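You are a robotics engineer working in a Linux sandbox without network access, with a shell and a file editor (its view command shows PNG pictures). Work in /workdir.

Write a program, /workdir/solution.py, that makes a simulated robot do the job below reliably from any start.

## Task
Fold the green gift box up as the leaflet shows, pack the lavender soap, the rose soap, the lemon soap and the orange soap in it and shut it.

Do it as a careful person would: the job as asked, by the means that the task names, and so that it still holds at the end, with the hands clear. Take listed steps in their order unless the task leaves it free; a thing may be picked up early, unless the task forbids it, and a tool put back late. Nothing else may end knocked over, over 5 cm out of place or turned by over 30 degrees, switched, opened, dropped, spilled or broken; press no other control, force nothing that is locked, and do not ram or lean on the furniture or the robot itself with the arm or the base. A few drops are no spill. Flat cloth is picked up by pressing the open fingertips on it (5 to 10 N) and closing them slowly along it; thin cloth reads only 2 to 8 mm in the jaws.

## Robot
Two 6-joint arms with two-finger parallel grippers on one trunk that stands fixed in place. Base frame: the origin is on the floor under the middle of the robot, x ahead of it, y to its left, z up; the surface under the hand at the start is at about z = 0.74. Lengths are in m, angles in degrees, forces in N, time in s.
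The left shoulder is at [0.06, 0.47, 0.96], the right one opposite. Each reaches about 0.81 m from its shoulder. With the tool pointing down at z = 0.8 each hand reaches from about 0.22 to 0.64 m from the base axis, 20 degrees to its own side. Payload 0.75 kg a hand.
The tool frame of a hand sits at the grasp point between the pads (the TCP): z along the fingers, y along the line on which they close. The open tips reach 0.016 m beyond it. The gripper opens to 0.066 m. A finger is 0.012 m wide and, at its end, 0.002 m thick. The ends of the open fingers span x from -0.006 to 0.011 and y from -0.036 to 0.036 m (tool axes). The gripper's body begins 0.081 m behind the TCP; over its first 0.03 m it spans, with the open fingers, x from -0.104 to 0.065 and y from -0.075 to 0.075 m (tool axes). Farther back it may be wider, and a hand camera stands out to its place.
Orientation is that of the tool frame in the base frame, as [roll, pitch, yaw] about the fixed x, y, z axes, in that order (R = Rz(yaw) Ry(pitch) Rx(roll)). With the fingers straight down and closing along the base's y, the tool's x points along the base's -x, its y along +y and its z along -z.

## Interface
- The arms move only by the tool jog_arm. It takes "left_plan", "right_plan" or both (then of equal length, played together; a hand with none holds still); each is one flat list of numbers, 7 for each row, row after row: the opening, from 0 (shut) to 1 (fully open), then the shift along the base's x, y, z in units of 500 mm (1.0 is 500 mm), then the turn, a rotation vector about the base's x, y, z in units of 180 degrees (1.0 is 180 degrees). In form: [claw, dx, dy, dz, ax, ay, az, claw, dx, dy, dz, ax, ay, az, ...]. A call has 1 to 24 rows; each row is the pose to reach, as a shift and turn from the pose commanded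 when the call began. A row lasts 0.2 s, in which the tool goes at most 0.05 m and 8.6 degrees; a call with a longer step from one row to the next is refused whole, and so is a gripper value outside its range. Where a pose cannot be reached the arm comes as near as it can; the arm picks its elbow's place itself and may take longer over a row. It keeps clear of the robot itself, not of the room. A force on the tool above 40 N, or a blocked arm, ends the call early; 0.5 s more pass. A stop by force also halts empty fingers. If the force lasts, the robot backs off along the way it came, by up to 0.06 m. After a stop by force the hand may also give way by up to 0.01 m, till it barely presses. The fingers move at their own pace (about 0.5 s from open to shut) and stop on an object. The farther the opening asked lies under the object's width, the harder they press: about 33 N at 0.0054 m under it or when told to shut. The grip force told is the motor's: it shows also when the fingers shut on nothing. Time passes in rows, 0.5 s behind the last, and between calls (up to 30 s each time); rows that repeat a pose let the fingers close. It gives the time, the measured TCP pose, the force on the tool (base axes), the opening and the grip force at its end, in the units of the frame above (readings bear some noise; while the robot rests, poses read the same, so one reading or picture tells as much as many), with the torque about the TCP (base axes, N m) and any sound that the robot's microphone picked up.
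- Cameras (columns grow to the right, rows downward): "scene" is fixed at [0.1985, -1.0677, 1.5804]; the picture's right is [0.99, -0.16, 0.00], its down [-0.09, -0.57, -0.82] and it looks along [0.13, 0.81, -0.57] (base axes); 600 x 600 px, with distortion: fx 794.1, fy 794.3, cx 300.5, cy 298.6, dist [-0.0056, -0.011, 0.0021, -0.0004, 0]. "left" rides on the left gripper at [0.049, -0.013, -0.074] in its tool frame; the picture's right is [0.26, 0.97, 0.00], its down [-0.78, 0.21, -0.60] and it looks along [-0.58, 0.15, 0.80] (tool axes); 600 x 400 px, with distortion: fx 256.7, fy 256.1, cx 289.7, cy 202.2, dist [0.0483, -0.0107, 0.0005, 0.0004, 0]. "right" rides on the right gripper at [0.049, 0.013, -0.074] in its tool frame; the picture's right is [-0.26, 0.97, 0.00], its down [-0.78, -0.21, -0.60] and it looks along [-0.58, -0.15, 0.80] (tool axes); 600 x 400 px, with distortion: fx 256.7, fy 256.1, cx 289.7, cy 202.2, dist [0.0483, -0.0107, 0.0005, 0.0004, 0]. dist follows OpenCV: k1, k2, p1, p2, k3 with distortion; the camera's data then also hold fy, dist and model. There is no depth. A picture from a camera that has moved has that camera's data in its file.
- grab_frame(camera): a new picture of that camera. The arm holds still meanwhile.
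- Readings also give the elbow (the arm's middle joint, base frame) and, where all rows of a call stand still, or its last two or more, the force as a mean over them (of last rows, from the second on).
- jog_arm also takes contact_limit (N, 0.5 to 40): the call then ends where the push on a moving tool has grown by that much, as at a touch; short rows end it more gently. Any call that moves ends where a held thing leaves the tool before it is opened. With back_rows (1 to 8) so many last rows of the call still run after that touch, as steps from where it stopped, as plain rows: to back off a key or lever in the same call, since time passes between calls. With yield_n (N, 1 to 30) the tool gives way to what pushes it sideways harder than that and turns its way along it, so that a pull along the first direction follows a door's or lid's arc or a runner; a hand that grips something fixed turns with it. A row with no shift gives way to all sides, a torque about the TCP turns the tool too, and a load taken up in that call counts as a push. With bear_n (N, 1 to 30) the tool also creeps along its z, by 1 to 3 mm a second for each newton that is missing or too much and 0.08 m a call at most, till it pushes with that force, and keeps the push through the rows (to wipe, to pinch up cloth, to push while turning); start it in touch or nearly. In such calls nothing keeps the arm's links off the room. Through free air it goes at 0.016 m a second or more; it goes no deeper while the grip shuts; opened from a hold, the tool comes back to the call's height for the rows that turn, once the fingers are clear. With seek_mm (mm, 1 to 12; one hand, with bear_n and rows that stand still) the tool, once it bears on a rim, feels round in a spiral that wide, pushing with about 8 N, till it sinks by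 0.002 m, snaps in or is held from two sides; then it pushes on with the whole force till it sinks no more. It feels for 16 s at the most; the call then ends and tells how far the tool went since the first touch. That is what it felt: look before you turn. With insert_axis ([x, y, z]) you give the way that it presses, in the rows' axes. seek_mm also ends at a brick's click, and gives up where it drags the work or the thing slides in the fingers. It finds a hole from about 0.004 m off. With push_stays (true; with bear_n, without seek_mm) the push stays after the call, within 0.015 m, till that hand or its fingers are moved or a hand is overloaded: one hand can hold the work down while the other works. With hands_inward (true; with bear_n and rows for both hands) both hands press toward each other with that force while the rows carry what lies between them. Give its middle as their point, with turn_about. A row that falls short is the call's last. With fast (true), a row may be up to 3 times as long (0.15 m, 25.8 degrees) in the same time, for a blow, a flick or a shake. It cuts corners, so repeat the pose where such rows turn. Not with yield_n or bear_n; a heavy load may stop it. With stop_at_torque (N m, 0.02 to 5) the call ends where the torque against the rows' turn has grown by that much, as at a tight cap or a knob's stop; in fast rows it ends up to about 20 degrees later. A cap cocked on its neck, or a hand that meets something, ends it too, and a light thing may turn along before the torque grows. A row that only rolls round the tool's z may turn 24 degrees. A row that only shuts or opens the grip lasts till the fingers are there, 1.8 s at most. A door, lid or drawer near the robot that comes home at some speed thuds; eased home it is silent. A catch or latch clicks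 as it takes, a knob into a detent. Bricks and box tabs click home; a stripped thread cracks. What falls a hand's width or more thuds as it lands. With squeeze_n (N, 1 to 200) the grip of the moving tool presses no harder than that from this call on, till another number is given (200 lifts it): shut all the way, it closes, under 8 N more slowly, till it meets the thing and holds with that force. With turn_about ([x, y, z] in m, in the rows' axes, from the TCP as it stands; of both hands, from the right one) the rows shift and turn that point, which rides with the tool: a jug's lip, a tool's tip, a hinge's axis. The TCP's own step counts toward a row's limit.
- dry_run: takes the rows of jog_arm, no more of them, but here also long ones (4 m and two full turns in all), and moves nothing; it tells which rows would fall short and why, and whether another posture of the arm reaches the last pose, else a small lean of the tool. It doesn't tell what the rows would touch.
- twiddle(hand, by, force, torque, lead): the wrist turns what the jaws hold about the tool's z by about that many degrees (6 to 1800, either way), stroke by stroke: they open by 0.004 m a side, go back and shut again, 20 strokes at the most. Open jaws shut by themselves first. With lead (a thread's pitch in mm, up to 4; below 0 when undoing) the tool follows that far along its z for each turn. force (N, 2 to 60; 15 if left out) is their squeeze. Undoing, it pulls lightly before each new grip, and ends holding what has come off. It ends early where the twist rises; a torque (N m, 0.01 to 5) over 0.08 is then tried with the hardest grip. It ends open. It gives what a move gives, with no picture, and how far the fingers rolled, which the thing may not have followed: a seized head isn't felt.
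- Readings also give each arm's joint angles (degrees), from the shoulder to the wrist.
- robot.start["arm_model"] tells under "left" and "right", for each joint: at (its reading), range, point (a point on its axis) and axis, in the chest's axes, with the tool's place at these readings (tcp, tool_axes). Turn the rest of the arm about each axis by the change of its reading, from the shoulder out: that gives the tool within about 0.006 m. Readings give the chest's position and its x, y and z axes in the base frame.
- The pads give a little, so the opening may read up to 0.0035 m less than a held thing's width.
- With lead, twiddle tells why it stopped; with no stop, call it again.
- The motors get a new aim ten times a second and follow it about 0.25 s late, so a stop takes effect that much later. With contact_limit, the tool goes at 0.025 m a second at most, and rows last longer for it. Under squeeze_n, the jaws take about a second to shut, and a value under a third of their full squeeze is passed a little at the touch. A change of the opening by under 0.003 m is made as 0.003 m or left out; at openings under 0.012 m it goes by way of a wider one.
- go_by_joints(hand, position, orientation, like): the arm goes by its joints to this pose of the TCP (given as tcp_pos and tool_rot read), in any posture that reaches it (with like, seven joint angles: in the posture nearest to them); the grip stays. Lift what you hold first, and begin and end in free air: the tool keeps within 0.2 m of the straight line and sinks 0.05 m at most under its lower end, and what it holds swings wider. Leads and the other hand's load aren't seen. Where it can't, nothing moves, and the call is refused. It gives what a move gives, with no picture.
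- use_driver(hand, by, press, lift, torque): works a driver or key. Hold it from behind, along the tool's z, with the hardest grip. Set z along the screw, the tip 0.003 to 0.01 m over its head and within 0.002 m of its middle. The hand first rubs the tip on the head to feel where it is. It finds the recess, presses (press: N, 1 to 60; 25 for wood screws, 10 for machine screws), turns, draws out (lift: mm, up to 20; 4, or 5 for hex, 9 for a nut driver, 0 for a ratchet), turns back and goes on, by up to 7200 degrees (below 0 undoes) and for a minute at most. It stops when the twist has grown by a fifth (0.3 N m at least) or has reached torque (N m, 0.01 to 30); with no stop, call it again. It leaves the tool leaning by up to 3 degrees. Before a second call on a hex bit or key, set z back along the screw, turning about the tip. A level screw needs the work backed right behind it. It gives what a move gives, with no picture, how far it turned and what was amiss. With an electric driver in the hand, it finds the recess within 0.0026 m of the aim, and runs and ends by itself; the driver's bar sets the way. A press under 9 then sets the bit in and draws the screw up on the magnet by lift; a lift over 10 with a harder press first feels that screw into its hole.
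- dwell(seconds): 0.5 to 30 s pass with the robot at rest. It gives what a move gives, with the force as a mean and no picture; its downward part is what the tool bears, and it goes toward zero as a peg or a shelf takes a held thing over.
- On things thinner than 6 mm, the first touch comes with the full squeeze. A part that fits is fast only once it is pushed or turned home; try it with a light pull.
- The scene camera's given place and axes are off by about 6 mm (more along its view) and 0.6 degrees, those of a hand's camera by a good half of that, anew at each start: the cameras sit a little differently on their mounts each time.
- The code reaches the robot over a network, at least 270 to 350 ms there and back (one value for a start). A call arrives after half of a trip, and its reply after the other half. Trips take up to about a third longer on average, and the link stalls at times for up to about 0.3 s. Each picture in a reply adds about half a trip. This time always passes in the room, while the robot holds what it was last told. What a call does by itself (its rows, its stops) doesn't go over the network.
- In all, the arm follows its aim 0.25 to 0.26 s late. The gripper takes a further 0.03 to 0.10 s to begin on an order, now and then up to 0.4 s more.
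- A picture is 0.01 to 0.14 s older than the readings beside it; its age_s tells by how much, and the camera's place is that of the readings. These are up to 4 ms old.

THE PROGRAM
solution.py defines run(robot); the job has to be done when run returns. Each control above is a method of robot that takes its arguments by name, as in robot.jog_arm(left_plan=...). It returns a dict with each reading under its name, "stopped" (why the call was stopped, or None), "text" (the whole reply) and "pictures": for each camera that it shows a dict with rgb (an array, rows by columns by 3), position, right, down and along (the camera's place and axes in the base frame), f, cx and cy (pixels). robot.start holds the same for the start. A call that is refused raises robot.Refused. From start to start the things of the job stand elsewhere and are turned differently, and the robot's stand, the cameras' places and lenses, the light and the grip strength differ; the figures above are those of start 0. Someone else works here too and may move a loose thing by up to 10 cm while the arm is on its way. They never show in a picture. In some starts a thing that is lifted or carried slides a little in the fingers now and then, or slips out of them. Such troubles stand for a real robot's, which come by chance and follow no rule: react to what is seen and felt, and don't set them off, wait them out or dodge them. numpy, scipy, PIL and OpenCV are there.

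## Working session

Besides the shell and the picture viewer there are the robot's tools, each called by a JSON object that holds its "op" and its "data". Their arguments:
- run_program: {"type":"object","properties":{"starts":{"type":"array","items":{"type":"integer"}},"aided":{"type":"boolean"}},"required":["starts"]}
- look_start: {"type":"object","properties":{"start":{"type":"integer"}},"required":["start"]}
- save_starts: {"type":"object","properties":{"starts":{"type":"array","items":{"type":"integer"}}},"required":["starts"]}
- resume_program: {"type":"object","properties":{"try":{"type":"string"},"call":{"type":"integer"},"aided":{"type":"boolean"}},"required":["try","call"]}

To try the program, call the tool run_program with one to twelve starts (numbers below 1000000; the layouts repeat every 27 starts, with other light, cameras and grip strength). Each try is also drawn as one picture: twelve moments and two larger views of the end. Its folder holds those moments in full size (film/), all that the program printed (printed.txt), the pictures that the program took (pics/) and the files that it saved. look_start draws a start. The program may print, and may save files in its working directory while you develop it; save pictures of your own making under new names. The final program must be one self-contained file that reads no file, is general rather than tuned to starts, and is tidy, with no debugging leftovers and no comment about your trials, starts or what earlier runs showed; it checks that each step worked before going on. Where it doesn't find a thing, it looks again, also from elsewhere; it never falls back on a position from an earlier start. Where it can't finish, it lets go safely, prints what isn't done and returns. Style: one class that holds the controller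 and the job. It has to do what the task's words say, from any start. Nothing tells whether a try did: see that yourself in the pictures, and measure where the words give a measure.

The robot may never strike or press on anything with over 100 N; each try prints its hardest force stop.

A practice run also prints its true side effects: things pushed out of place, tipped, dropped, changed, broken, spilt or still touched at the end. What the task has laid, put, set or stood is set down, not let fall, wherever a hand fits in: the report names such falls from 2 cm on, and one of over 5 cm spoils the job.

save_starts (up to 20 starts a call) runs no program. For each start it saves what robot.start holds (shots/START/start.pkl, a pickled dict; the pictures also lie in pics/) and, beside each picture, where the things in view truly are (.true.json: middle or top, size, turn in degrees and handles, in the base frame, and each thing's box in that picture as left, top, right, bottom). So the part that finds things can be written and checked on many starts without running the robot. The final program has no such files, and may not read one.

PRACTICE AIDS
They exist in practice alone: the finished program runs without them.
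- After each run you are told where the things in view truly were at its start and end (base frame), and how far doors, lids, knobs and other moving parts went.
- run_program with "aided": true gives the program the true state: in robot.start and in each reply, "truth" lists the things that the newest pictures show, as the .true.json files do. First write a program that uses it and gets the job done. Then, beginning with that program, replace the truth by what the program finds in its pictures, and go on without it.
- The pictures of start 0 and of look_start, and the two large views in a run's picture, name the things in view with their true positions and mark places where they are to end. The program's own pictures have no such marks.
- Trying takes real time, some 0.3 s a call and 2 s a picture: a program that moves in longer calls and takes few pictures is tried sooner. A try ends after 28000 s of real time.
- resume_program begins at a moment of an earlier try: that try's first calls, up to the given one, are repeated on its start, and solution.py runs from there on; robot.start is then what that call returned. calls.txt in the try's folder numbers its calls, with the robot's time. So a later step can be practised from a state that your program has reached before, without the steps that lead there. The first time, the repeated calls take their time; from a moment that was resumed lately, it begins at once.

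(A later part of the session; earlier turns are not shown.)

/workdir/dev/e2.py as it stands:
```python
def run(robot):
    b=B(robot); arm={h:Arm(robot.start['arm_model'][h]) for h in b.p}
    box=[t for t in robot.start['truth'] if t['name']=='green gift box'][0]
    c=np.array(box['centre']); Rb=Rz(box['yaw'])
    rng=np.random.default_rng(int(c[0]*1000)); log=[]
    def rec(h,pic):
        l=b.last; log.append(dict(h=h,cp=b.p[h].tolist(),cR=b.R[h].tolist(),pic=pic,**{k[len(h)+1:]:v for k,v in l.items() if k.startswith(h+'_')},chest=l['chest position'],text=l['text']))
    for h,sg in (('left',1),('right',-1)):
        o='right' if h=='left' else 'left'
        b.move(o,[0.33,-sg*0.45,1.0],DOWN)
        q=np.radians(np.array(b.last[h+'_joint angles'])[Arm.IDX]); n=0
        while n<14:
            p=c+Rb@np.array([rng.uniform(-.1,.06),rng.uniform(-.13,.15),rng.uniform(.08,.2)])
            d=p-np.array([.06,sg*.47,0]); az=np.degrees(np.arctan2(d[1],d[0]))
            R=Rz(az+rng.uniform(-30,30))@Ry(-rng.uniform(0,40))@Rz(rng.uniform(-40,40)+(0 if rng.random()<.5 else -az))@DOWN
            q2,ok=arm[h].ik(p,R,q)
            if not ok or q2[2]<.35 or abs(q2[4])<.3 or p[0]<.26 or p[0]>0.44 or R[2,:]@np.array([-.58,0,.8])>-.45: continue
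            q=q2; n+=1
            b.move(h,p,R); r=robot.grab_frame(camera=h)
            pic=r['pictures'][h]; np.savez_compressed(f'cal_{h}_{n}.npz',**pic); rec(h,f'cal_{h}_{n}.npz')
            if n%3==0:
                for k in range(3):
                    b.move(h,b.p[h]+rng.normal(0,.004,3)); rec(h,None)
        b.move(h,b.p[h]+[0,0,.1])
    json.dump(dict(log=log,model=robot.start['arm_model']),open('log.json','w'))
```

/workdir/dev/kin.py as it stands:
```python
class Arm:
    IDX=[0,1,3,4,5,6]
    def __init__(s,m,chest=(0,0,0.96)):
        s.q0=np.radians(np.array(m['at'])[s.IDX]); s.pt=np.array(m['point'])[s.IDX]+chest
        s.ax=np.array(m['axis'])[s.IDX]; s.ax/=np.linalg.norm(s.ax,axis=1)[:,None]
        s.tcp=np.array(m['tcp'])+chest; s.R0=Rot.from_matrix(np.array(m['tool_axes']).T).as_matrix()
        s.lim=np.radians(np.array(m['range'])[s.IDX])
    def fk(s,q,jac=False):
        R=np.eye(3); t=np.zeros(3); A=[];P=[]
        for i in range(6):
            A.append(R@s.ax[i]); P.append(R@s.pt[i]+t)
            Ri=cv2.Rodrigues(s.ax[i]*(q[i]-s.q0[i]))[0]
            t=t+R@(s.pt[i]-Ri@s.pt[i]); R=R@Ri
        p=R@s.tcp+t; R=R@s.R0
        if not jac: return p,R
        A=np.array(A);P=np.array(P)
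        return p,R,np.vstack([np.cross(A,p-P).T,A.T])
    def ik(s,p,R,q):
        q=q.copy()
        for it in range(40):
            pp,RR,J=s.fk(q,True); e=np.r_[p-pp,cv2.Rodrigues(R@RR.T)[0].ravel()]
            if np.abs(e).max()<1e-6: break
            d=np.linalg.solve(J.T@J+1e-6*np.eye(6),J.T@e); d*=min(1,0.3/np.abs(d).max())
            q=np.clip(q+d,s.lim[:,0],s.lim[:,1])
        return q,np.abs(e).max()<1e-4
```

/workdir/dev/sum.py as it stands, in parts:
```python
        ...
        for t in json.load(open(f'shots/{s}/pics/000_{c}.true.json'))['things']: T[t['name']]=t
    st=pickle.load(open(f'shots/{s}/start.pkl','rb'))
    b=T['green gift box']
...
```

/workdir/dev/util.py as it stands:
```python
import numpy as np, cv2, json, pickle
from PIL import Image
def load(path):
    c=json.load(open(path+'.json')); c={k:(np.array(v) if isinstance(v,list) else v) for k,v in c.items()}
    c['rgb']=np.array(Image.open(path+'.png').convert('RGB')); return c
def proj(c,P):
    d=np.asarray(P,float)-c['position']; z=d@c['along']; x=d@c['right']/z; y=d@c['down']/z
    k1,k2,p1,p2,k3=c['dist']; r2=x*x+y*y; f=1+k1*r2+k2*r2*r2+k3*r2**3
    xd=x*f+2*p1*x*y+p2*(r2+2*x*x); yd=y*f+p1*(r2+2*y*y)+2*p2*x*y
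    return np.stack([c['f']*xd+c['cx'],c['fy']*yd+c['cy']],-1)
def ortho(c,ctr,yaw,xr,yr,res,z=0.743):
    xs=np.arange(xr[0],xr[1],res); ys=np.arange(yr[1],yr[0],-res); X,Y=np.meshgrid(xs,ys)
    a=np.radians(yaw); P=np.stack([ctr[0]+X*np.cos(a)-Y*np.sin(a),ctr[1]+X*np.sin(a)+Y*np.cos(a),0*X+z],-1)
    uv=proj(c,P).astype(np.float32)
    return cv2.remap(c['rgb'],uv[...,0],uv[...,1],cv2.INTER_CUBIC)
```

View /workdir/dev/v.png

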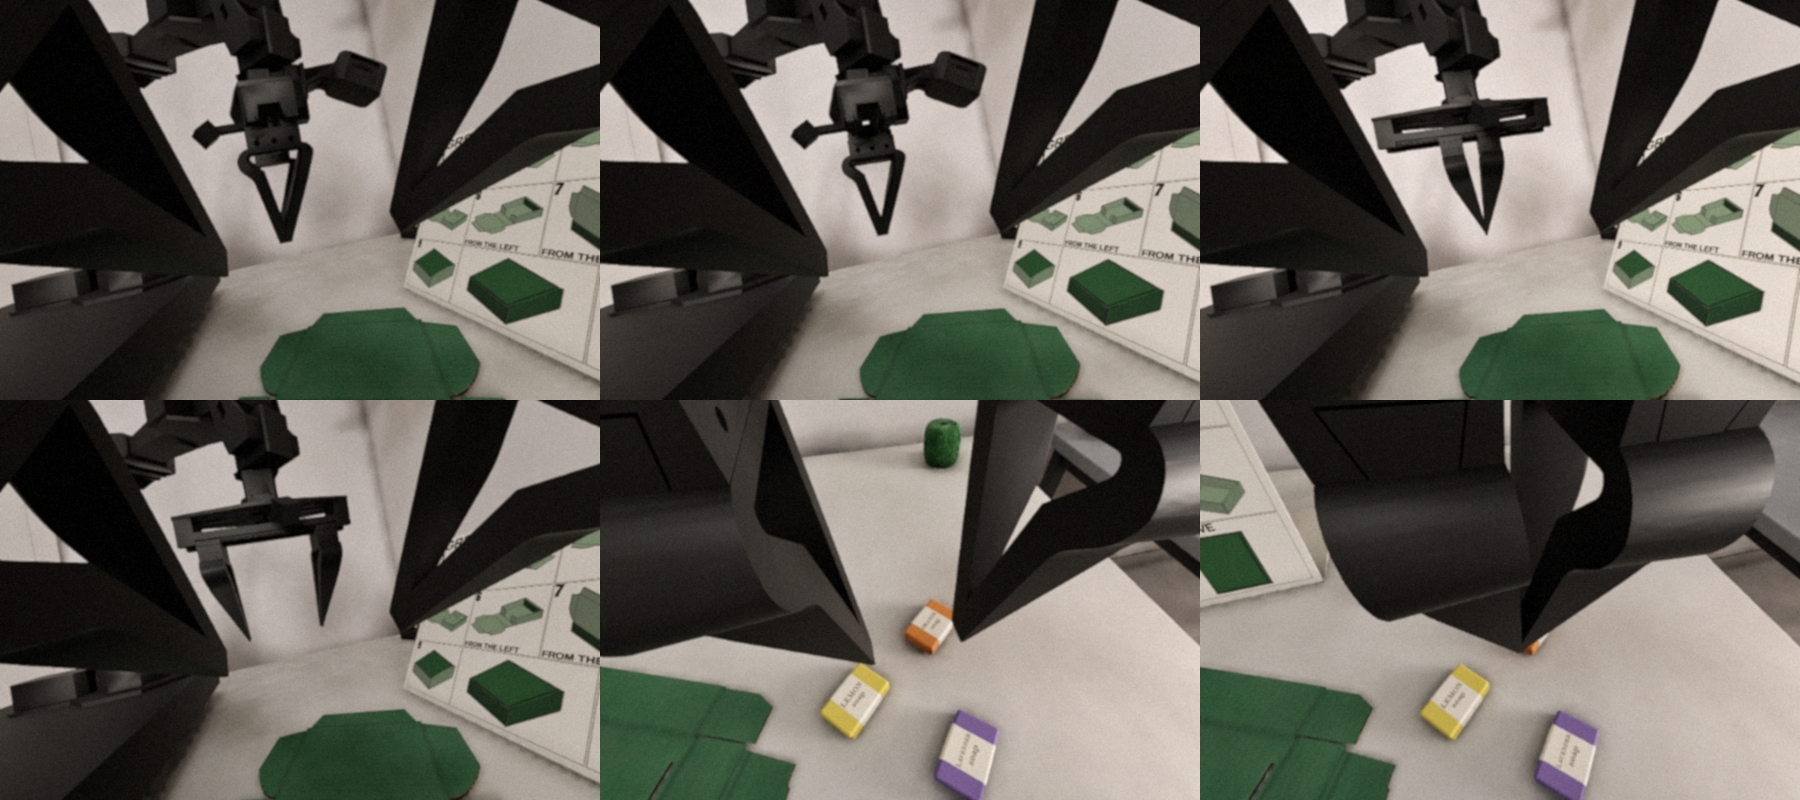

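```bash
cd /workdir; cat > dev/a3.py <<'E'
import sys; sys.path.insert(0,'dev')
from flat import *
d='runs/006_start7/'; L=json.load(open(d+'log.json')); D=json.load(open('runs/004_start7/log.json'))
dq={'left':np.radians([.3,1.1,-1.3,-2.8,2.2,-.5]),'right':np.radians([.2,-.2,.5,.8,-1.2,-1.2])}
ims=[]
for k,n,ax in ((1,'009',0),(2,'013',1),(3,'017',1)):
    l=L[k]; c=load(d+f'pics/{n}_right'); T={}
    for h in dq:
        a=Arm(D['model'][h]); q=np.radians(np.array(l[h+'_joint angles'])[Arm.IDX]); T[h]=(a.fk(q),a.fk(q+dq[h]))
    (p0,R0),(p1,R1)=T['right']; W=R1@R0.T
    c['position']=p1+W@(c['position']-p0)+R1@[-.0004,.0018,0]
    for a_ in('right','down','along'): c[a_]=W@c[a_]
    p,R=T['left'][1]
    X,Z=np.meshgrid(np.arange(-.12,.09,.00033),np.arange(-.22,.04,.00033))
    P=p+X[...,None]*R[:,ax]+Z[...,None]*R[:,2]
    uv=proj(c,P).astype(np.float32); im=cv2.remap(c['rgb'],uv[...,0],uv[...,1],cv2.INTER_CUBIC)
    im=(255*(im/255.)**.6).astype(np.uint8)
    for g in np.arange(-.22,.1,.02):
        col=(255,0,0) if abs(g)<1e-6 else (0,120,255)
        im[::3,np.abs(X[0]-g)<.00017]=col; im[np.abs(Z[:,0]-g)<.00017,::3]=col
    ims.append(im)
Image.fromarray(np.hstack(ims)).save('dev/v.png')
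E
python3 dev/a3.py
```

```text
(no output)
```

View /workdir/dev/v.png

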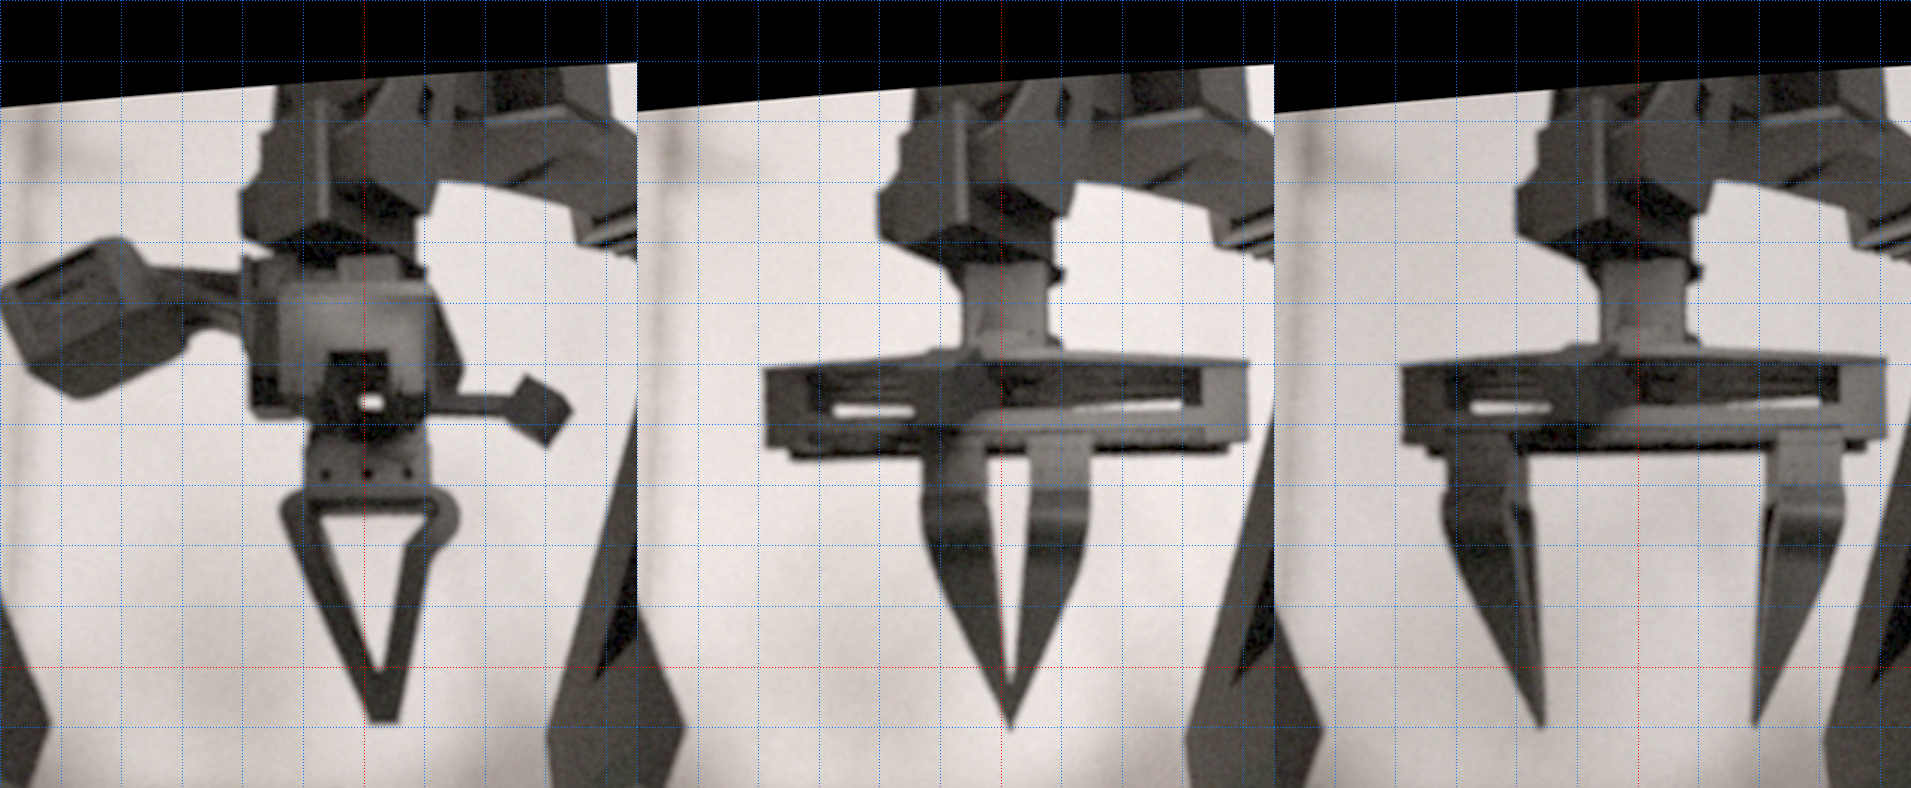

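```bash
cd /workdir
python3 - <<'E'
import sys; sys.path.insert(0,'dev')
from util import *
ims=[]
for s in range(27):
    c=pickle.load(open(f'shots/{s}/start.pkl','rb'))['pictures']['scene']
    im=ortho(c,(0,0),0,(0.1,0.7),(-.4,.6),0.003,z=.74)[:333,:200].copy()
    for x in (.2,.35,.5): im[::4,int((x-.1)/.003)]=(255,0,0)
    for y in (0,.2): im[int((.6-y)/.003),::4]=(255,0,0)
    cv2.putText(im,str(s),(5,20),0,.6,(255,255,0),2)
    ims.append(im)
Image.fromarray(np.vstack([np.hstack(ims[i*9:i*9+9]) for i in range(3)])).save('dev/v.png')
E
```

```text
(no output)
```

View /workdir/dev/v.png

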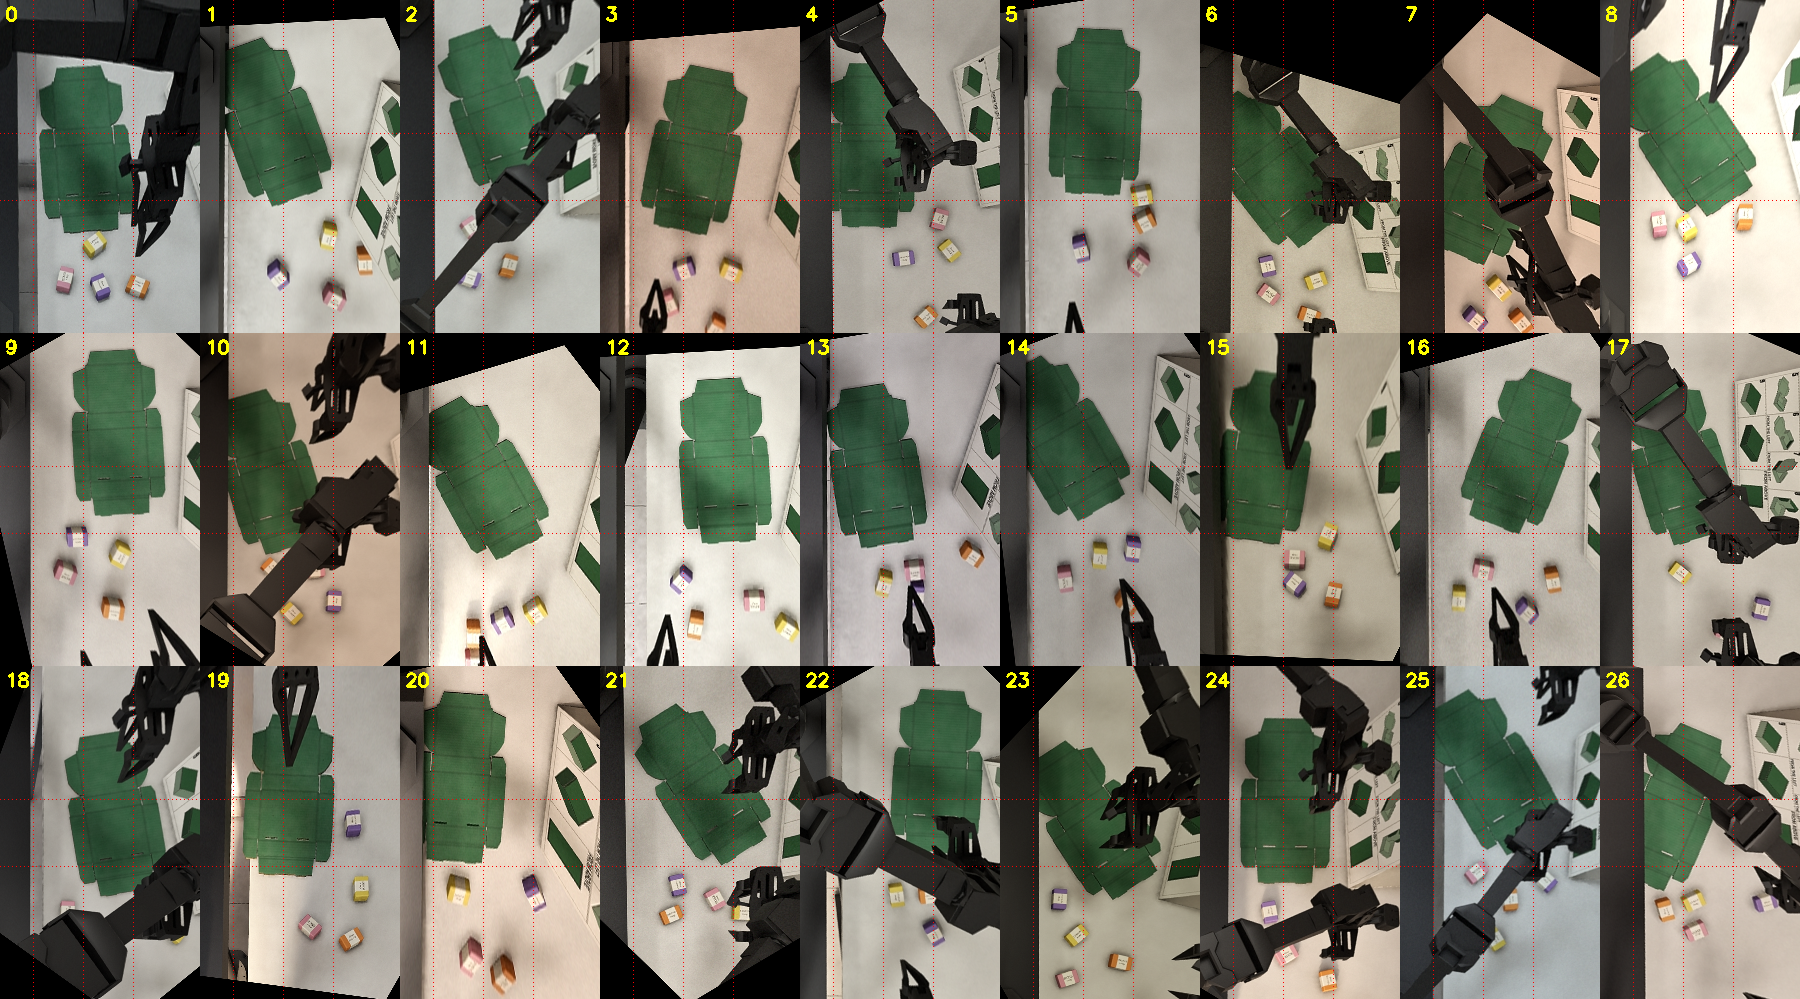

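```bash
cd /workdir
cat > dev/motion.py <<'E'
import cv2
import numpy as np
from scipy import ndimage
from scipy.spatial.transform import Rotation

HANDS = ("left", "right")
JOINTS = [0, 1, 3, 4, 5, 6]
TABLE = 740.0
OPEN = 66.0
DOWN = np.diag([-1.0, 1.0, -1.0])


def rot(vector):
    """Rotation matrix of a rotation vector in radians."""
    return cv2.Rodrigues(np.asarray(vector, float))[0]


def log(matrix):
    """Rotation vector, in radians, of a rotation matrix."""
    return Rotation.from_matrix(matrix).as_rotvec()


def yawed(degrees):
    return rot([0, 0, np.radians(degrees)])


class Motion:
    def __init__(self, robot):
        self.robot = robot
        self.reading = robot.start
        self.chain, self.aim, self.band, self.band_cov, self.push = {}, {}, {}, {}, {}
        self.opening, self.goal = {}, {}
        for hand in HANDS:
            model = robot.start["arm_model"][hand]
            chest = np.array([0, 0, 960.0])
            axes = np.array(model["axis"])[JOINTS]
            self.chain[hand] = dict(
                zero=np.radians(np.array(model["at"])[JOINTS]),
                points=np.array(model["point"])[JOINTS] * 1000 + chest,
                axes=axes / np.linalg.norm(axes, axis=1)[:, None],
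                tcp=np.array(model["tcp"]) * 1000 + chest,
                frame=rot(log(np.array(model["tool_axes"]).T)),
                limits=np.radians(np.array(model["range"])[JOINTS]))
            self.band[hand] = np.radians([0.2, 1.25, 0.5, 0.25, 0.3, 0.2])
            self.band_cov[hand] = np.array([np.diag([1.0, 0.15 ** 2])] * 6)
            self.aim[hand] = self.joints(hand)
            self.goal[hand] = self.joints(hand)
            self.push[hand] = np.zeros(6)
            self.opening[hand] = robot.start[hand + "_width"] * 1000
        self.offset = {hand: np.zeros(6) for hand in HANDS}
        self.calls = 0

    # ---- kinematics
    def forward(self, hand, q):
        """TCP, tool axes and Jacobian of an arm at the joint angles q."""
        chain = self.chain[hand]
        frame, shift, axes, points = np.eye(3), np.zeros(3), [], []
        for axis, point, angle in zip(chain["axes"], chain["points"], q - chain["zero"]):
            axes.append(frame @ axis)
            points.append(frame @ point + shift)
            turn = rot(axis * angle)
            shift = shift + frame @ (point - turn @ point)
            frame = frame @ turn
        tcp = frame @ chain["tcp"] + shift
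        axes = np.array(axes)
        return tcp, frame @ chain["frame"], np.vstack([np.cross(axes, tcp - points).T, axes.T])

    def inverse(self, hand, tcp, frame, q):
        """Joint angles near q that give a pose, or None."""
        limits = self.chain[hand]["limits"]
        weight = np.array([1, 1, 1, 200, 200, 200.0])
        for _ in range(40):
            at, axes, jacobian = self.forward(hand, q)
            error = np.r_[tcp - at, log(frame @ axes.T)] * weight
            if np.abs(error).max() < 0.01:
                return q
            jacobian = jacobian * weight[:, None]
            step = np.linalg.solve(jacobian.T @ jacobian + np.eye(6), jacobian.T @ error)
            q = np.clip(q + step * min(1, 0.3 / np.abs(step).max()), *limits.T)
        return None

    def joints(self, hand):
        return np.radians(np.array(self.reading[hand + "_joint angles"])[JOINTS])

    def tool(self, hand):
        """Where a hand truly is: TCP and axes."""
        return self.forward(hand, self.joints(hand) + self.offset[hand])[:2]

    def target(self, hand):
        return self.forward(hand, self.goal[hand] + self.offset[hand])[:2]

    def trace(self, hand, way, pace):
        """Joint readings and openings, row by row, along straight legs through the given poses."""
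        q, opening, rows = self.goal[hand] + self.offset[hand], self.opening[hand], []
        tcp, frame, _ = self.forward(hand, q)
        for to, axes, width in way:
            turn = log(axes @ frame.T)
            count = int(np.ceil(max(np.linalg.norm(to - tcp) / pace, np.degrees(np.linalg.norm(turn)) / min(6, pace / 3), 1e-3)))
            for k in np.arange(1, count + 1) / count:
                q = self.inverse(hand, tcp + k * (to - tcp), rot(k * turn) @ frame, q)
                if q is None:
                    raise RuntimeError(f"the {hand} hand does not reach {to.round()}")
                rows.append((q - self.offset[hand], opening + k * (width - opening)))
            tcp, frame, opening = to, axes, width
        return rows

    def move(self, ways, pace=22.0, free=True, **options):
        plans = {hand: self.trace(hand, way, pace) for hand, way in ways.items()}
        count = max(len(rows) for rows in plans.values())
        for hand, rows in plans.items():
            rows += [rows[-1]] * (count - len(rows))
        for first in range(0, count, 24):
            self.play({hand: rows[first:first + 24] for hand, rows in plans.items()}, free, options)

    def play(self, plans, free, options):
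        arguments, before, expected = {}, {}, {}
        for hand, rows in plans.items():
            tcp, frame, _ = self.forward(hand, self.aim[hand])
            before[hand] = q = self.joints(hand)
            band, flat = self.band[hand], []
            for goal, opening in rows:
                self.push[hand] = np.clip(self.push[hand] + (goal - q if goal is rows[0][0] else goal - self.goal[hand]) / np.radians(0.15), -1, 1)
                self.goal[hand], self.opening[hand] = goal, opening
                self.aim[hand] = goal + band * self.push[hand]
                to, axes, _ = self.forward(hand, self.aim[hand])
                flat += [opening / OPEN, *((to - tcp) / 500), *(log(axes @ frame.T) / np.pi)]
            arguments[hand + "_plan"] = [float(v) for v in flat]
        self.reading = self.robot.jog_arm(**arguments, **options)
        self.calls += 1
        if self.reading["stopped"] or "short" in self.reading["text"]:
            print("STOP", [l for l in self.reading["text"].split("\n") if not l.startswith(("left_", "right_", "chest"))])
        for hand in plans:
            q = self.joints(hand)
            if not free:
                continue
            for j in range(6):
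                sign = self.push[hand][j]
                cov = self.band_cov[hand][j] + np.diag([0.08 ** 2, 0.01 ** 2])
                if abs(sign) == 1:
                    h = np.array([1, -sign])
                    gain = cov @ h / (h @ cov @ h + 0.15 ** 2)
                    change = gain * (q[j] - self.goal[hand][j])
                    self.aim[hand][j] += change[0]
                    self.band[hand][j] = max(0, self.band[hand][j] + change[1])
                    cov = cov - np.outer(gain, h @ cov)
                self.band_cov[hand][j] = cov
E
cat > dev/x1.py <<'E'
import json
np.set_printoptions(precision=1,suppress=True,linewidth=200)
class X(Motion):
    def setup(s):
        s.offset={'left':np.radians([.3,1.1,-1.3,-2.8,2.2,-.5]),'right':np.radians([.2,-.2,.5,.8,-1.2,-1.2])}
        s.tr()
    def tr(s,pr=None):
        T={t['name'][15:]:t for t in s.reading['truth'] if 'gift' in t['name']}
        if '' in T: s.c=np.r_[np.array(T['']['centre'][:2])*1000,740]; s.yaw=T['']['yaw']
        if pr is not None: print(pr,'box',T.get('',{}).get('centre'),s.yaw,T.get('',{}).get('tilt'),{k:t['now'] for k,t in T.items() if t.get('now') and abs(t['now'])>.5})
    def P(s,uvw,turn=0,lean=(0,0),w=0,finger=0):
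        R=yawed(s.yaw)@rot(np.radians([-lean[1],lean[0],0]))@yawed(turn)@DOWN
        return s.c+yawed(s.yaw)@np.array(uvw,float)-R@np.array([3.5,finger*w/2,16]),R,w
    def show(s,h,tag='',finger=0):
        p,R=s.tool(h); g,Rg=s.target(h); o=np.array([3.5,finger*s.reading[h+'_width']*500,16]); Y=yawed(s.yaw).T
        print(tag,h,'#',s.calls,'tip',Y@(p+R@o-s.c),'err',Y@(p+R@o-g-Rg@o),'F',Y@s.reading[h+'_wrist_force'],'q',np.degrees(s.joints(h)).round().astype(int),'w',s.reading[h+'_width'])
def run(robot):
    s=X(robot); s.setup()
    s.move({'left':[s.P((-40,45,150),0,(0,15))],'right':[s.P((100,-40,120),90,(0,-20),40)]}); s.show('left'); s.show('right')
    for z in (60,80,40,20,10,5,0,-5,-10,-15):
        s.move({'left':[s.P((-40,45,z),0,(0,15))]},free=z>8); s.show('left',z)
    # right hand lifts the right side: turn 90 -> tool y along -u, the outer finger is -1
    for u,z in ((142,60),(145,20),(142,10),(142,4),(142,0),(142,-3)):
        s.move({'right':[s.P((u,-20,z),90,(12,-25),66,-1)]},free=z>3); s.show('right',z,-1)
    for u,z in ((137,-3),(133,-3),(129,-1),(128,3),(127,7),(125,12),(120,20),(110,28),(100,32),(88,35)):
        s.move({'right':[s.P((u,-20,z),90,(12,-25),66,-1)]},free=False); s.show('right',(u,z),-1); s.tr('   ')
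    robot.grab_frame(camera='right')
    s.move({'right':[s.P((140,-20,35),90,(12,-25),66,-1)]},free=False); s.tr('back')
    s.reading=robot.dwell(seconds=5); s.tr('5s')
    print(np.degrees(s.band['left']).round(2).tolist(),np.degrees(s.band['right']).round(2).tolist())
    print('end')
E
cat dev/motion.py dev/x1.py > solution.py; cat > dev/last.sh <<'E'
cd /workdir; d=$(ls -d runs/* | tail -1); echo $d; cut -c1-${1:-260} $d/printed.txt
E
chmod +x dev/last.sh
```

```text
(no output)
```

{"op": "run_program", "data": {"starts": [7], "aided": true}}

```text
start 7: the program ran to its end; ended at 43 s after 30 calls; force stops 0; side effects: wr gift is still touched; picture: runs/007_start7/film.png
truly, at the start (base frame, m): green gift box middle [0.328, 0.01, 0.741], turned -23.0 degrees; lavender soap middle [0.302, -0.336, 0.749], turned -40.0 degrees; green gift box inside top [0.329, 0.012, 0.743], turned -23.0 degrees; rose soap middle [0.541, -0.19, 0.749], turned -144.0 degrees; lemon soap middle [0.372, -0.245, 0.749], turned -47.0 degrees; orange soap middle [0.435, -0.343, 0.749], turned -50.0 degrees; green gift box left side middle [0.227, 0.054, 0.741], turned to 0.0 degrees (shut 90.0, open 0.0); green gift box front wall middle [0.288, -0.082, 0.741], turned to -0.0 degrees (shut 90.0, open 0.0); green gift box wall top middle [0.278, -0.108, 0.741], turned to -0.0 degrees (shut 90.0, open 0.0); green gift box back wall middle [0.368, 0.103, 0.741], turned to -0.0 degrees (shut 90.0, open 0.0); green gift box inner wall middle [0.267, -0.132, 0.741], turned to 0.0 degrees (shut 90.0, open 0.0); green gift box right side middle [0.43, -0.034, 0.741], turned to 0.0 degrees (shut 90.0, open 0.0); green gift box left back ear middle [0.267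, 0.146, 0.741], turned to 0.0 degrees (shut 90.0, open 0.0); green gift box right front ear middle [0.389, -0.128, 0.741], turned to -0.0 degrees (shut 90.0, open 0.0); green gift box right back ear middle [0.47, 0.058, 0.741], turned to 0.0 degrees (shut 90.0, open 0.0); green gift box lid middle [0.406, 0.19, 0.741], turned to 0.0 degrees (shut 90.0, open 0.0)
truly, at the end (base frame, m): green gift box middle [0.332, 0.001, 0.741], turned -24.0 degrees; lavender soap middle [0.302, -0.336, 0.749], turned -40.0 degrees; green gift box inside top [0.333, 0.003, 0.743], turned -24.0 degrees; rose soap middle [0.541, -0.19, 0.749], turned -144.0 degrees; lemon soap middle [0.372, -0.245, 0.749], turned -47.0 degrees; orange soap middle [0.435, -0.343, 0.749], turned -50.0 degrees; green gift box right side middle [0.433, -0.044, 0.742], turned to 1.1 degrees (shut 90.0, open 0.0); green gift box back wall middle [0.373, 0.093, 0.742], turned to 0.0 degrees (shut 90.0, open 0.0); green gift box left side middle [0.231, 0.046, 0.742], turned to 0.0 degrees (shut 90.0, open 0.0); green gift box left back ear middle [0.271, 0.137, 0.742], turned to 0.0 degrees (shut 90.0, open 0.0); green gift box right front ear middle [0.392, -0.137, 0.742], turned to 0.0 degrees (shut 90.0, open 0.0); green gift box right back ear middle [0.474, 0.048, 0.742], turned to 0.0 degrees (shut 90.0, open 0.0); green gift box front wall middle [0.292, -0.091, 0.742], turned to 0.0 degrees (shut 90.0, open 0.0); green gift box lid middle [0.411, 0.181, 0.742], turned to -0.0 degrees (shut 90.0, open 0.0); green gift box wall top middle [0.281, -0.116, 0.742], turned to -0.0 degrees (shut 90.0, open 0.0); green gift box left lid wing middle [0.32, 0.224, 0.742], turned to -0.0 degrees (shut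 90.0, open 0.0)
truly, parts that move: green gift box left side turns from 90 (shut) to 0 (open) degrees: 0 at the start, 0 to 0 on the way, 0 at the end; green gift box front wall turns from 90 (shut) to 0 (open) degrees: -0 at the start, -0 to -0 on the way, 0 at the end; green gift box wall top turns from 90 (shut) to 0 (open) degrees: -0 at the start, -0 to -0 on the way, -0 at the end; green gift box back wall turns from 90 (shut) to 0 (open) degrees: -0 at the start, -0 to -0 on the way, 0 at the end; green gift box inner wall turns from 90 (shut) to 0 (open) degrees: 0 at the start, 0 to 0 on the way, -0 at the end; green gift box right side turns from 90 (shut) to 0 (open) degrees: 0 at the start, 0 to 2.4 on the way, 1.1 at the end; green gift box left back ear turns from 90 (shut) to 0 (open) degrees: 0 at the start, 0 to 0 on the way, 0 at the end; green gift box right front ear turns from 90 (shut) to 0 (open) degrees: -0 at the start, -0 to -0 on the way, 0 at the end
  38  84  30  45 -44] w 0.066
20 right # 13 tip [145.9 -20.5  20. ] err [ 0.9 -0.5  0. ] F [-4.  -6.2  3. ] q [ 40  43  84  34  42 -49] w 0.066
10 right # 14 tip [141.8 -22.5   7.3] err [-0.2 -2.5 -2.7] F [ 0.5 -2.   1.6] q [ 41  44  85  35  40 -51] w 0.066
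4 right # 15 tip [140.5 -22.9   2.1] err [-1.5 -2.9 -1.9] F [-3.4 -7.3  3.3] q [ 41  45  84  35  40 -50] w 0.066
0 right # 16 tip [142.8 -20.1   1.8] err [ 0.9 -0.1  1.8] F [ -4.1 -10.4   5. ] q [ 41  45  84  35  39 -50] w 0.0658
-3 right # 17 tip [143.3 -18.8   2.7] err [1.5 1.3 5.6] F [-2.  -7.8  8. ] q [ 41  45  84  35  39 -51] w 0.0656
(137, -3) right # 18 tip [143.  -18.8   1.8] err [6.2 1.2 4.8] F [ 5.1  2.3 11.7] q [ 41  45  84  36  38 -52] w 0.0656
    box [0.332, 0.003, 0.741] -23.0 0 {}
(133, -3) right # 19 tip [136.3 -14.8   2.5] err [3.3 5.2 5.5] F [ 6.8 12.4  2.4] q [ 41  45  85  37  38 -53] w 0.066
    box [0.332, 0.003, 0.741] -23.0 0 {}
(129, -1) right # 20 tip [133.  -18.6   1.9] err [4.  1.4 2.9] F [ 5.5  9.7 -5.3] q [ 41  44  86  37  38 -53] w 0.066
    box [0.332, 0.003, 0.741] -23.0 0 {}
(128, 3) right # 21 tip [133.4 -19.6   4.2] err [5.4 0.4 1.2] F [ 6.4  9.1 -6.9] q [ 41  44  86  36  38 -52] w 0.066
    box [0.332, 0.002, 0.741] -24.0 0 {'right side': 2.4}
(127, 7) right # 22 tip [127.7 -17.6   8.3] err [0.7 2.4 1.3] F [ 4.4  8.8 -4.1] q [ 42  43  87  36  38 -51] w 0.066
    box [0.332, 0.002, 0.741] -24.0 0 {'right side': 1.1}
(125, 12) right # 23 tip [125.8 -18.4  13.5] err [0.8 1.6 1.5] F [ 4.2  7.8 -5. ] q [ 42  42  88  36  38 -50] w 0.066
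    box [0.332, 0.002, 0.741] -24.0 0 {'right side': 1.1}
(120, 20) right # 24 tip [121.5 -17.8  22.6] err [1.5 2.2 2.6] F [ 4.7  9.  -5.1] q [ 42  41  88  35  38 -49] w 0.066
    box [0.332, 0.002, 0.741] -24.0 0 {'right side': 1.1}
(110, 28) right # 25 tip [110.8 -17.   30.4] err [0.8 3.  2.4] F [ 4.4  8.8 -4.4] q [ 44  39  89  34  38 -47] w 0.066
    box [0.332, 0.002, 0.741] -24.0 0 {'right side': 1.1}
(100, 32) right # 26 tip [101.4 -17.3  33.7] err [1.4 2.7 1.7] F [ 4.   8.5 -3.8] q [ 44  38  90  34  38 -46] w 0.066
    box [0.332, 0.002, 0.741] -24.0 0 {'right side': 1.1}
(88, 35) right # 27 tip [ 89.5 -16.6  38.2] err [1.5 3.4 3.2] F [ 4.4  8.3 -3.5] q [ 46  37  91  34  38 -44] w 0.066
    box [0.332, 0.002, 0.741] -24.0 0 {'right side': 1.1}
back box [0.332, 0.001, 0.741] -24.0 0 {'right side': 1.1}
5s box [0.332, 0.001, 0.741] -24.0 0 {'right side': 1.1}
[0.19, 1.41, 0.42, 0.19, 0.25, 0.15] [0.21, 1.24, 0.34, 0.18, 0.25, 0.1]
end
```

```bash
/workdir/dev/last.sh
```

```text
runs/007_start7
 left # 1 tip [-40.8  45.2 151.6] err [-0.8  0.2  1.6] F [ 7.  -4.4 -1.2] q [52 21 92 19 59 23] w 0.0
 right # 1 tip [ 96.2 -43.8 108.3] err [ -3.8  -3.8 -11.7] F [-3.3 -8.6  0.6] q [ 47  29  88   9  46 -25] w 0.0398
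60 left # 2 tip [-44.   45.8  59.4] err [-4.   0.8 -0.6] F [ 2.2 -0.3  3.6] q [52 29 98 21 45 18] w 0.0
80 left # 3 tip [-40.9  44.3  80.2] err [-0.9 -0.7  0.2] F [-1.   0.4 -4.2] q [52 28 96 20 48 19] w 0.0
40 left # 4 tip [-42.9  45.8  38.4] err [-2.9  0.8 -1.6] F [ 1.8 -1.5  3.2] q [52 32 98 22 43 17] w 0.0
20 left # 5 tip [-42.7  46.2  18.8] err [-2.7  1.2 -1.2] F [-7.   2.4  2.6] q [52 35 98 22 40 15] w 0.0
10 left # 6 tip [-41.7  45.9   9.1] err [-1.7  0.9 -0.9] F [-6.1  2.5  2.9] q [52 36 98 23 39 15] w 0.0
5 left # 7 tip [-38.9  45.3   5.2] err [1.1 0.3 0.2] F [-2.7  0.7  2.9] q [52 36 98 24 38 14] w 0.0
0 left # 8 tip [-39.3  44.9   1.5] err [ 0.7 -0.1  1.5] F [-8.2  4.5  7.5] q [52 37 98 24 38 14] w 0.0
-5 left # 9 tip [-38.1  44.5   0.6] err [ 1.9 -0.5  5.6] F [-7.1  5.7 14.6] q [52 37 98 24 37 14] w 0.0
-10 left # 10 tip [-36.3  42.6   1.3] err [ 3.7 -2.4 11.3] F [-10.    7.6  19.2] q [52 37 98 24 37 14] w 0.0
-15 left # 11 tip [-35.1  41.1   0.9] err [ 4.9 -3.9 15.9] F [-10.8   9.5  22.9] q [52 37 98 25 36 13] w 0.0
60 right # 12 tip [142.3 -21.7  60.5] err [ 0.3 -1.6  0.5] F [-5.  -8.   1.4] q [ 41  38  84  30  45 -44] w 0.066
20 right # 13 tip [145.9 -20.5  20. ] err [ 0.9 -0.5  0. ] F [-4.  -6.2  3. ] q [ 40  43  84  34  42 -49] w 0.066
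10 right # 14 tip [141.8 -22.5   7.3] err [-0.2 -2.5 -2.7] F [ 0.5 -2.   1.6] q [ 41  44  85  35  40 -51] w 0.066
4 right # 15 tip [140.5 -22.9   2.1] err [-1.5 -2.9 -1.9] F [-3.4 -7.3  3.3] q [ 41  45  84  35  40 -50] w 0.066
0 right # 16 tip [142.8 -20.1   1.8] err [ 0.9 -0.1  1.8] F [ -4.1 -10.4   5. ] q [ 41  45  84  35  39 -50] w 0.0658
-3 right # 17 tip [143.3 -18.8   2.7] err [1.5 1.3 5.6] F [-2.  -7.8  8. ] q [ 41  45  84  35  39 -51] w 0.0656
(137, -3) right # 18 tip [143.  -18.8   1.8] err [6.2 1.2 4.8] F [ 5.1  2.3 11.7] q [ 41  45  84  36  38 -52] w 0.0656
    box [0.332, 0.003, 0.741] -23.0 0 {}
(133, -3) right # 19 tip [136.3 -14.8   2.5] err [3.3 5.2 5.5] F [ 6.8 12.4  2.4] q [ 41  45  85  37  38 -53] w 0.066
    box [0.332, 0.003, 0.741] -23.0 0 {}
(129, -1) right # 20 tip [133.  -18.6   1.9] err [4.  1.4 2.9] F [ 5.5  9.7 -5.3] q [ 41  44  86  37  38 -53] w 0.066
    box [0.332, 0.003, 0.741] -23.0 0 {}
(128, 3) right # 21 tip [133.4 -19.6   4.2] err [5.4 0.4 1.2] F [ 6.4  9.1 -6.9] q [ 41  44  86  36  38 -52] w 0.066
    box [0.332, 0.002, 0.741] -24.0 0 {'right side': 2.4}
(127, 7) right # 22 tip [127.7 -17.6   8.3] err [0.7 2.4 1.3] F [ 4.4  8.8 -4.1] q [ 42  43  87  36  38 -51] w 0.066
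    box [0.332, 0.002, 0.741] -24.0 0 {'right side': 1.1}
(125, 12) right # 23 tip [125.8 -18.4  13.5] err [0.8 1.6 1.5] F [ 4.2  7.8 -5. ] q [ 42  42  88  36  38 -50] w 0.066
    box [0.332, 0.002, 0.741] -24.0 0 {'right side': 1.1}
(120, 20) right # 24 tip [121.5 -17.8  22.6] err [1.5 2.2 2.6] F [ 4.7  9.  -5.1] q [ 42  41  88  35  38 -49] w 0.066
    box [0.332, 0.002, 0.741] -24.0 0 {'right side': 1.1}
(110, 28) right # 25 tip [110.8 -17.   30.4] err [0.8 3.  2.4] F [ 4.4  8.8 -4.4] q [ 44  39  89  34  38 -47] w 0.066
    box [0.332, 0.002, 0.741] -24.0 0 {'right side': 1.1}
(100, 32) right # 26 tip [101.4 -17.3  33.7] err [1.4 2.7 1.7] F [ 4.   8.5 -3.8] q [ 44  38  90  34  38 -46] w 0.066
    box [0.332, 0.002, 0.741] -24.0 0 {'right side': 1.1}
(88, 35) right # 27 tip [ 89.5 -16.6  38.2] err [1.5 3.4 3.2] F [ 4.4  8.3 -3.5] q [ 46  37  91  34  38 -44] w 0.066
    box [0.332, 0.002, 0.741] -24.0 0 {'right side': 1.1}
back box [0.332, 0.001, 0.741] -24.0 0 {'right side': 1.1}
5s box [0.332, 0.001, 0.741] -24.0 0 {'right side': 1.1}
[0.19, 1.41, 0.42, 0.19, 0.25, 0.15] [0.21, 1.24, 0.34, 0.18, 0.25, 0.1]
end
```

```bash
cd /workdir; python3 - <<'E'
s=open('dev/x1.py').read().split('def run(')[0]
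s=s.replace("import json\n","import json,builtins\ndef print(*a): builtins.print(*a,file=open('log.txt','a'))\n")
open('dev/xb.py','w').write(s)
E
sed -i 's/printed.txt/log.txt/' dev/last.sh
cat > dev/x.py <<'E'
def run(robot):
    s=X(robot); s.setup()
    s.move({'left':[s.P((-30,40,150),0,(0,15))],'right':[s.P((100,-40,120),90,(0,-20),40)]})
    for z in (40,8,-10):
        s.move({'left':[s.P((-30,40,z),0,(0,15),50)]},free=z>5)
    s.show('left'); s.tr('held')
    L=(35,0)
    for u,z in ((142,40),(145,8),(142,-3)):
        s.move({'right':[s.P((u,-55,z),90,L,66,-1)]},free=z>3); s.show('right',z,-1)
    for u,z in ((135,-3),(131,-3),(127,-3),(126,0),(125,4),(124,8),(120,15),(110,28),(100,32),(88,35)):
        s.move({'right':[s.P((u,-55,z),90,L,66,-1)]},free=False); s.show('right',(u,z),-1); s.tr('   ')
    robot.grab_frame(camera='right')
    s.move({'right':[s.P((140,-55,35),90,L,66,-1)]},free=False); s.tr('back')
    s.reading=robot.dwell(seconds=5); s.tr('5s')
E
cat dev/motion.py dev/xb.py dev/x.py > solution.py
```

```text
(no output)
```

{"op": "run_program", "data": {"starts": [7], "aided": true}}

```text
start 7: the program ran to its end; ended at 33 s after 20 calls; force stops 0; side effects: wr gift is still touched; picture: runs/008_start7/film.png
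truly, at the start (base frame, m): green gift box middle [0.328, 0.01, 0.741], turned -23.0 degrees; lavender soap middle [0.302, -0.336, 0.749], turned -40.0 degrees; green gift box inside top [0.329, 0.012, 0.743], turned -23.0 degrees; rose soap middle [0.541, -0.19, 0.749], turned -144.0 degrees; lemon soap middle [0.372, -0.245, 0.749], turned -47.0 degrees; orange soap middle [0.435, -0.343, 0.749], turned -50.0 degrees; green gift box left side middle [0.227, 0.054, 0.741], turned to 0.0 degrees (shut 90.0, open 0.0); green gift box front wall middle [0.288, -0.082, 0.741], turned to -0.0 degrees (shut 90.0, open 0.0); green gift box wall top middle [0.278, -0.108, 0.741], turned to -0.0 degrees (shut 90.0, open 0.0); green gift box back wall middle [0.368, 0.103, 0.741], turned to -0.0 degrees (shut 90.0, open 0.0); green gift box inner wall middle [0.267, -0.132, 0.741], turned to 0.0 degrees (shut 90.0, open 0.0); green gift box right side middle [0.43, -0.034, 0.741], turned to 0.0 degrees (shut 90.0, open 0.0); green gift box left back ear middle [0.267, 0.146, 0.741], turned to 0.0 degrees (shut 90.0, open 0.0); green gift box right front ear middle [0.389, -0.128, 0.741], turned to -0.0 degrees (shut 90.0, open 0.0); green gift box right back ear middle [0.47, 0.058, 0.741], turned to 0.0 degrees (shut 90.0, open 0.0); green gift box lid middle [0.406, 0.19, 0.741], turned to 0.0 degrees (shut 90.0, open 0.0)
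truly, at the end (base frame, m): green gift box middle [0.334, -0.003, 0.741], turned -24.0 degrees; lavender soap middle [0.302, -0.336, 0.749], turned -40.0 degrees; green gift box inside top [0.335, -0.001, 0.743], turned -24.0 degrees; rose soap middle [0.541, -0.19, 0.749], turned -144.0 degrees; lemon soap middle [0.372, -0.245, 0.749], turned -47.0 degrees; orange soap middle [0.435, -0.343, 0.749], turned -50.0 degrees; green gift box back wall middle [0.375, 0.09, 0.742], turned to 0.0 degrees (shut 90.0, open 0.0); green gift box right front ear middle [0.394, -0.141, 0.742], turned to 0.0 degrees (shut 90.0, open 0.0); green gift box right side middle [0.435, -0.047, 0.742], turned to 0.0 degrees (shut 90.0, open 0.0); green gift box left side middle [0.233, 0.042, 0.742], turned to 0.0 degrees (shut 90.0, open 0.0); green gift box left back ear middle [0.274, 0.134, 0.742], turned to 0.1 degrees (shut 90.0, open 0.0); green gift box front wall middle [0.293, -0.095, 0.742], turned to 0.0 degrees (shut 90.0, open 0.0); green gift box right back ear middle [0.476, 0.044, 0.742], turned to 0.1 degrees (shut 90.0, open 0.0); green gift box lid middle [0.414, 0.177, 0.742], turned to -0.0 degrees (shut 90.0, open 0.0); green gift box wall top middle [0.282, -0.12, 0.742], turned to -0.0 degrees (shut 90.0, open 0.0); green gift box left lid wing middle [0.323, 0.22, 0.742], turned to 0.0 degrees (shut 90.0, open 0.0)
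truly, parts that move: green gift box left side turns from 90 (shut) to 0 (open) degrees: 0 at the start, 0 to 0 on the way, 0 at the end; green gift box front wall turns from 90 (shut) to 0 (open) degrees: -0 at the start, -0 to 0.1 on the way, 0 at the end; green gift box wall top turns from 90 (shut) to 0 (open) degrees: -0 at the start, -0 to -0 on the way, -0 at the end; green gift box back wall turns from 90 (shut) to 0 (open) degrees: -0 at the start, -0 to 0.1 on the way, 0 at the end; green gift box inner wall turns from 90 (shut) to 0 (open) degrees: 0 at the start, 0 to 0 on the way, -0 at the end; green gift box right side turns from 90 (shut) to 0 (open) degrees: 0 at the start, 0 to 0.1 on the way, 0 at the end; green gift box left back ear turns from 90 (shut) to 0 (open) degrees: 0 at the start, 0 to 0.1 on the way, 0.1 at the end; green gift box right front ear turns from 90 (shut) to 0 (open) degrees: -0 at the start, -0 to -0 on the way, 0 at the end
```

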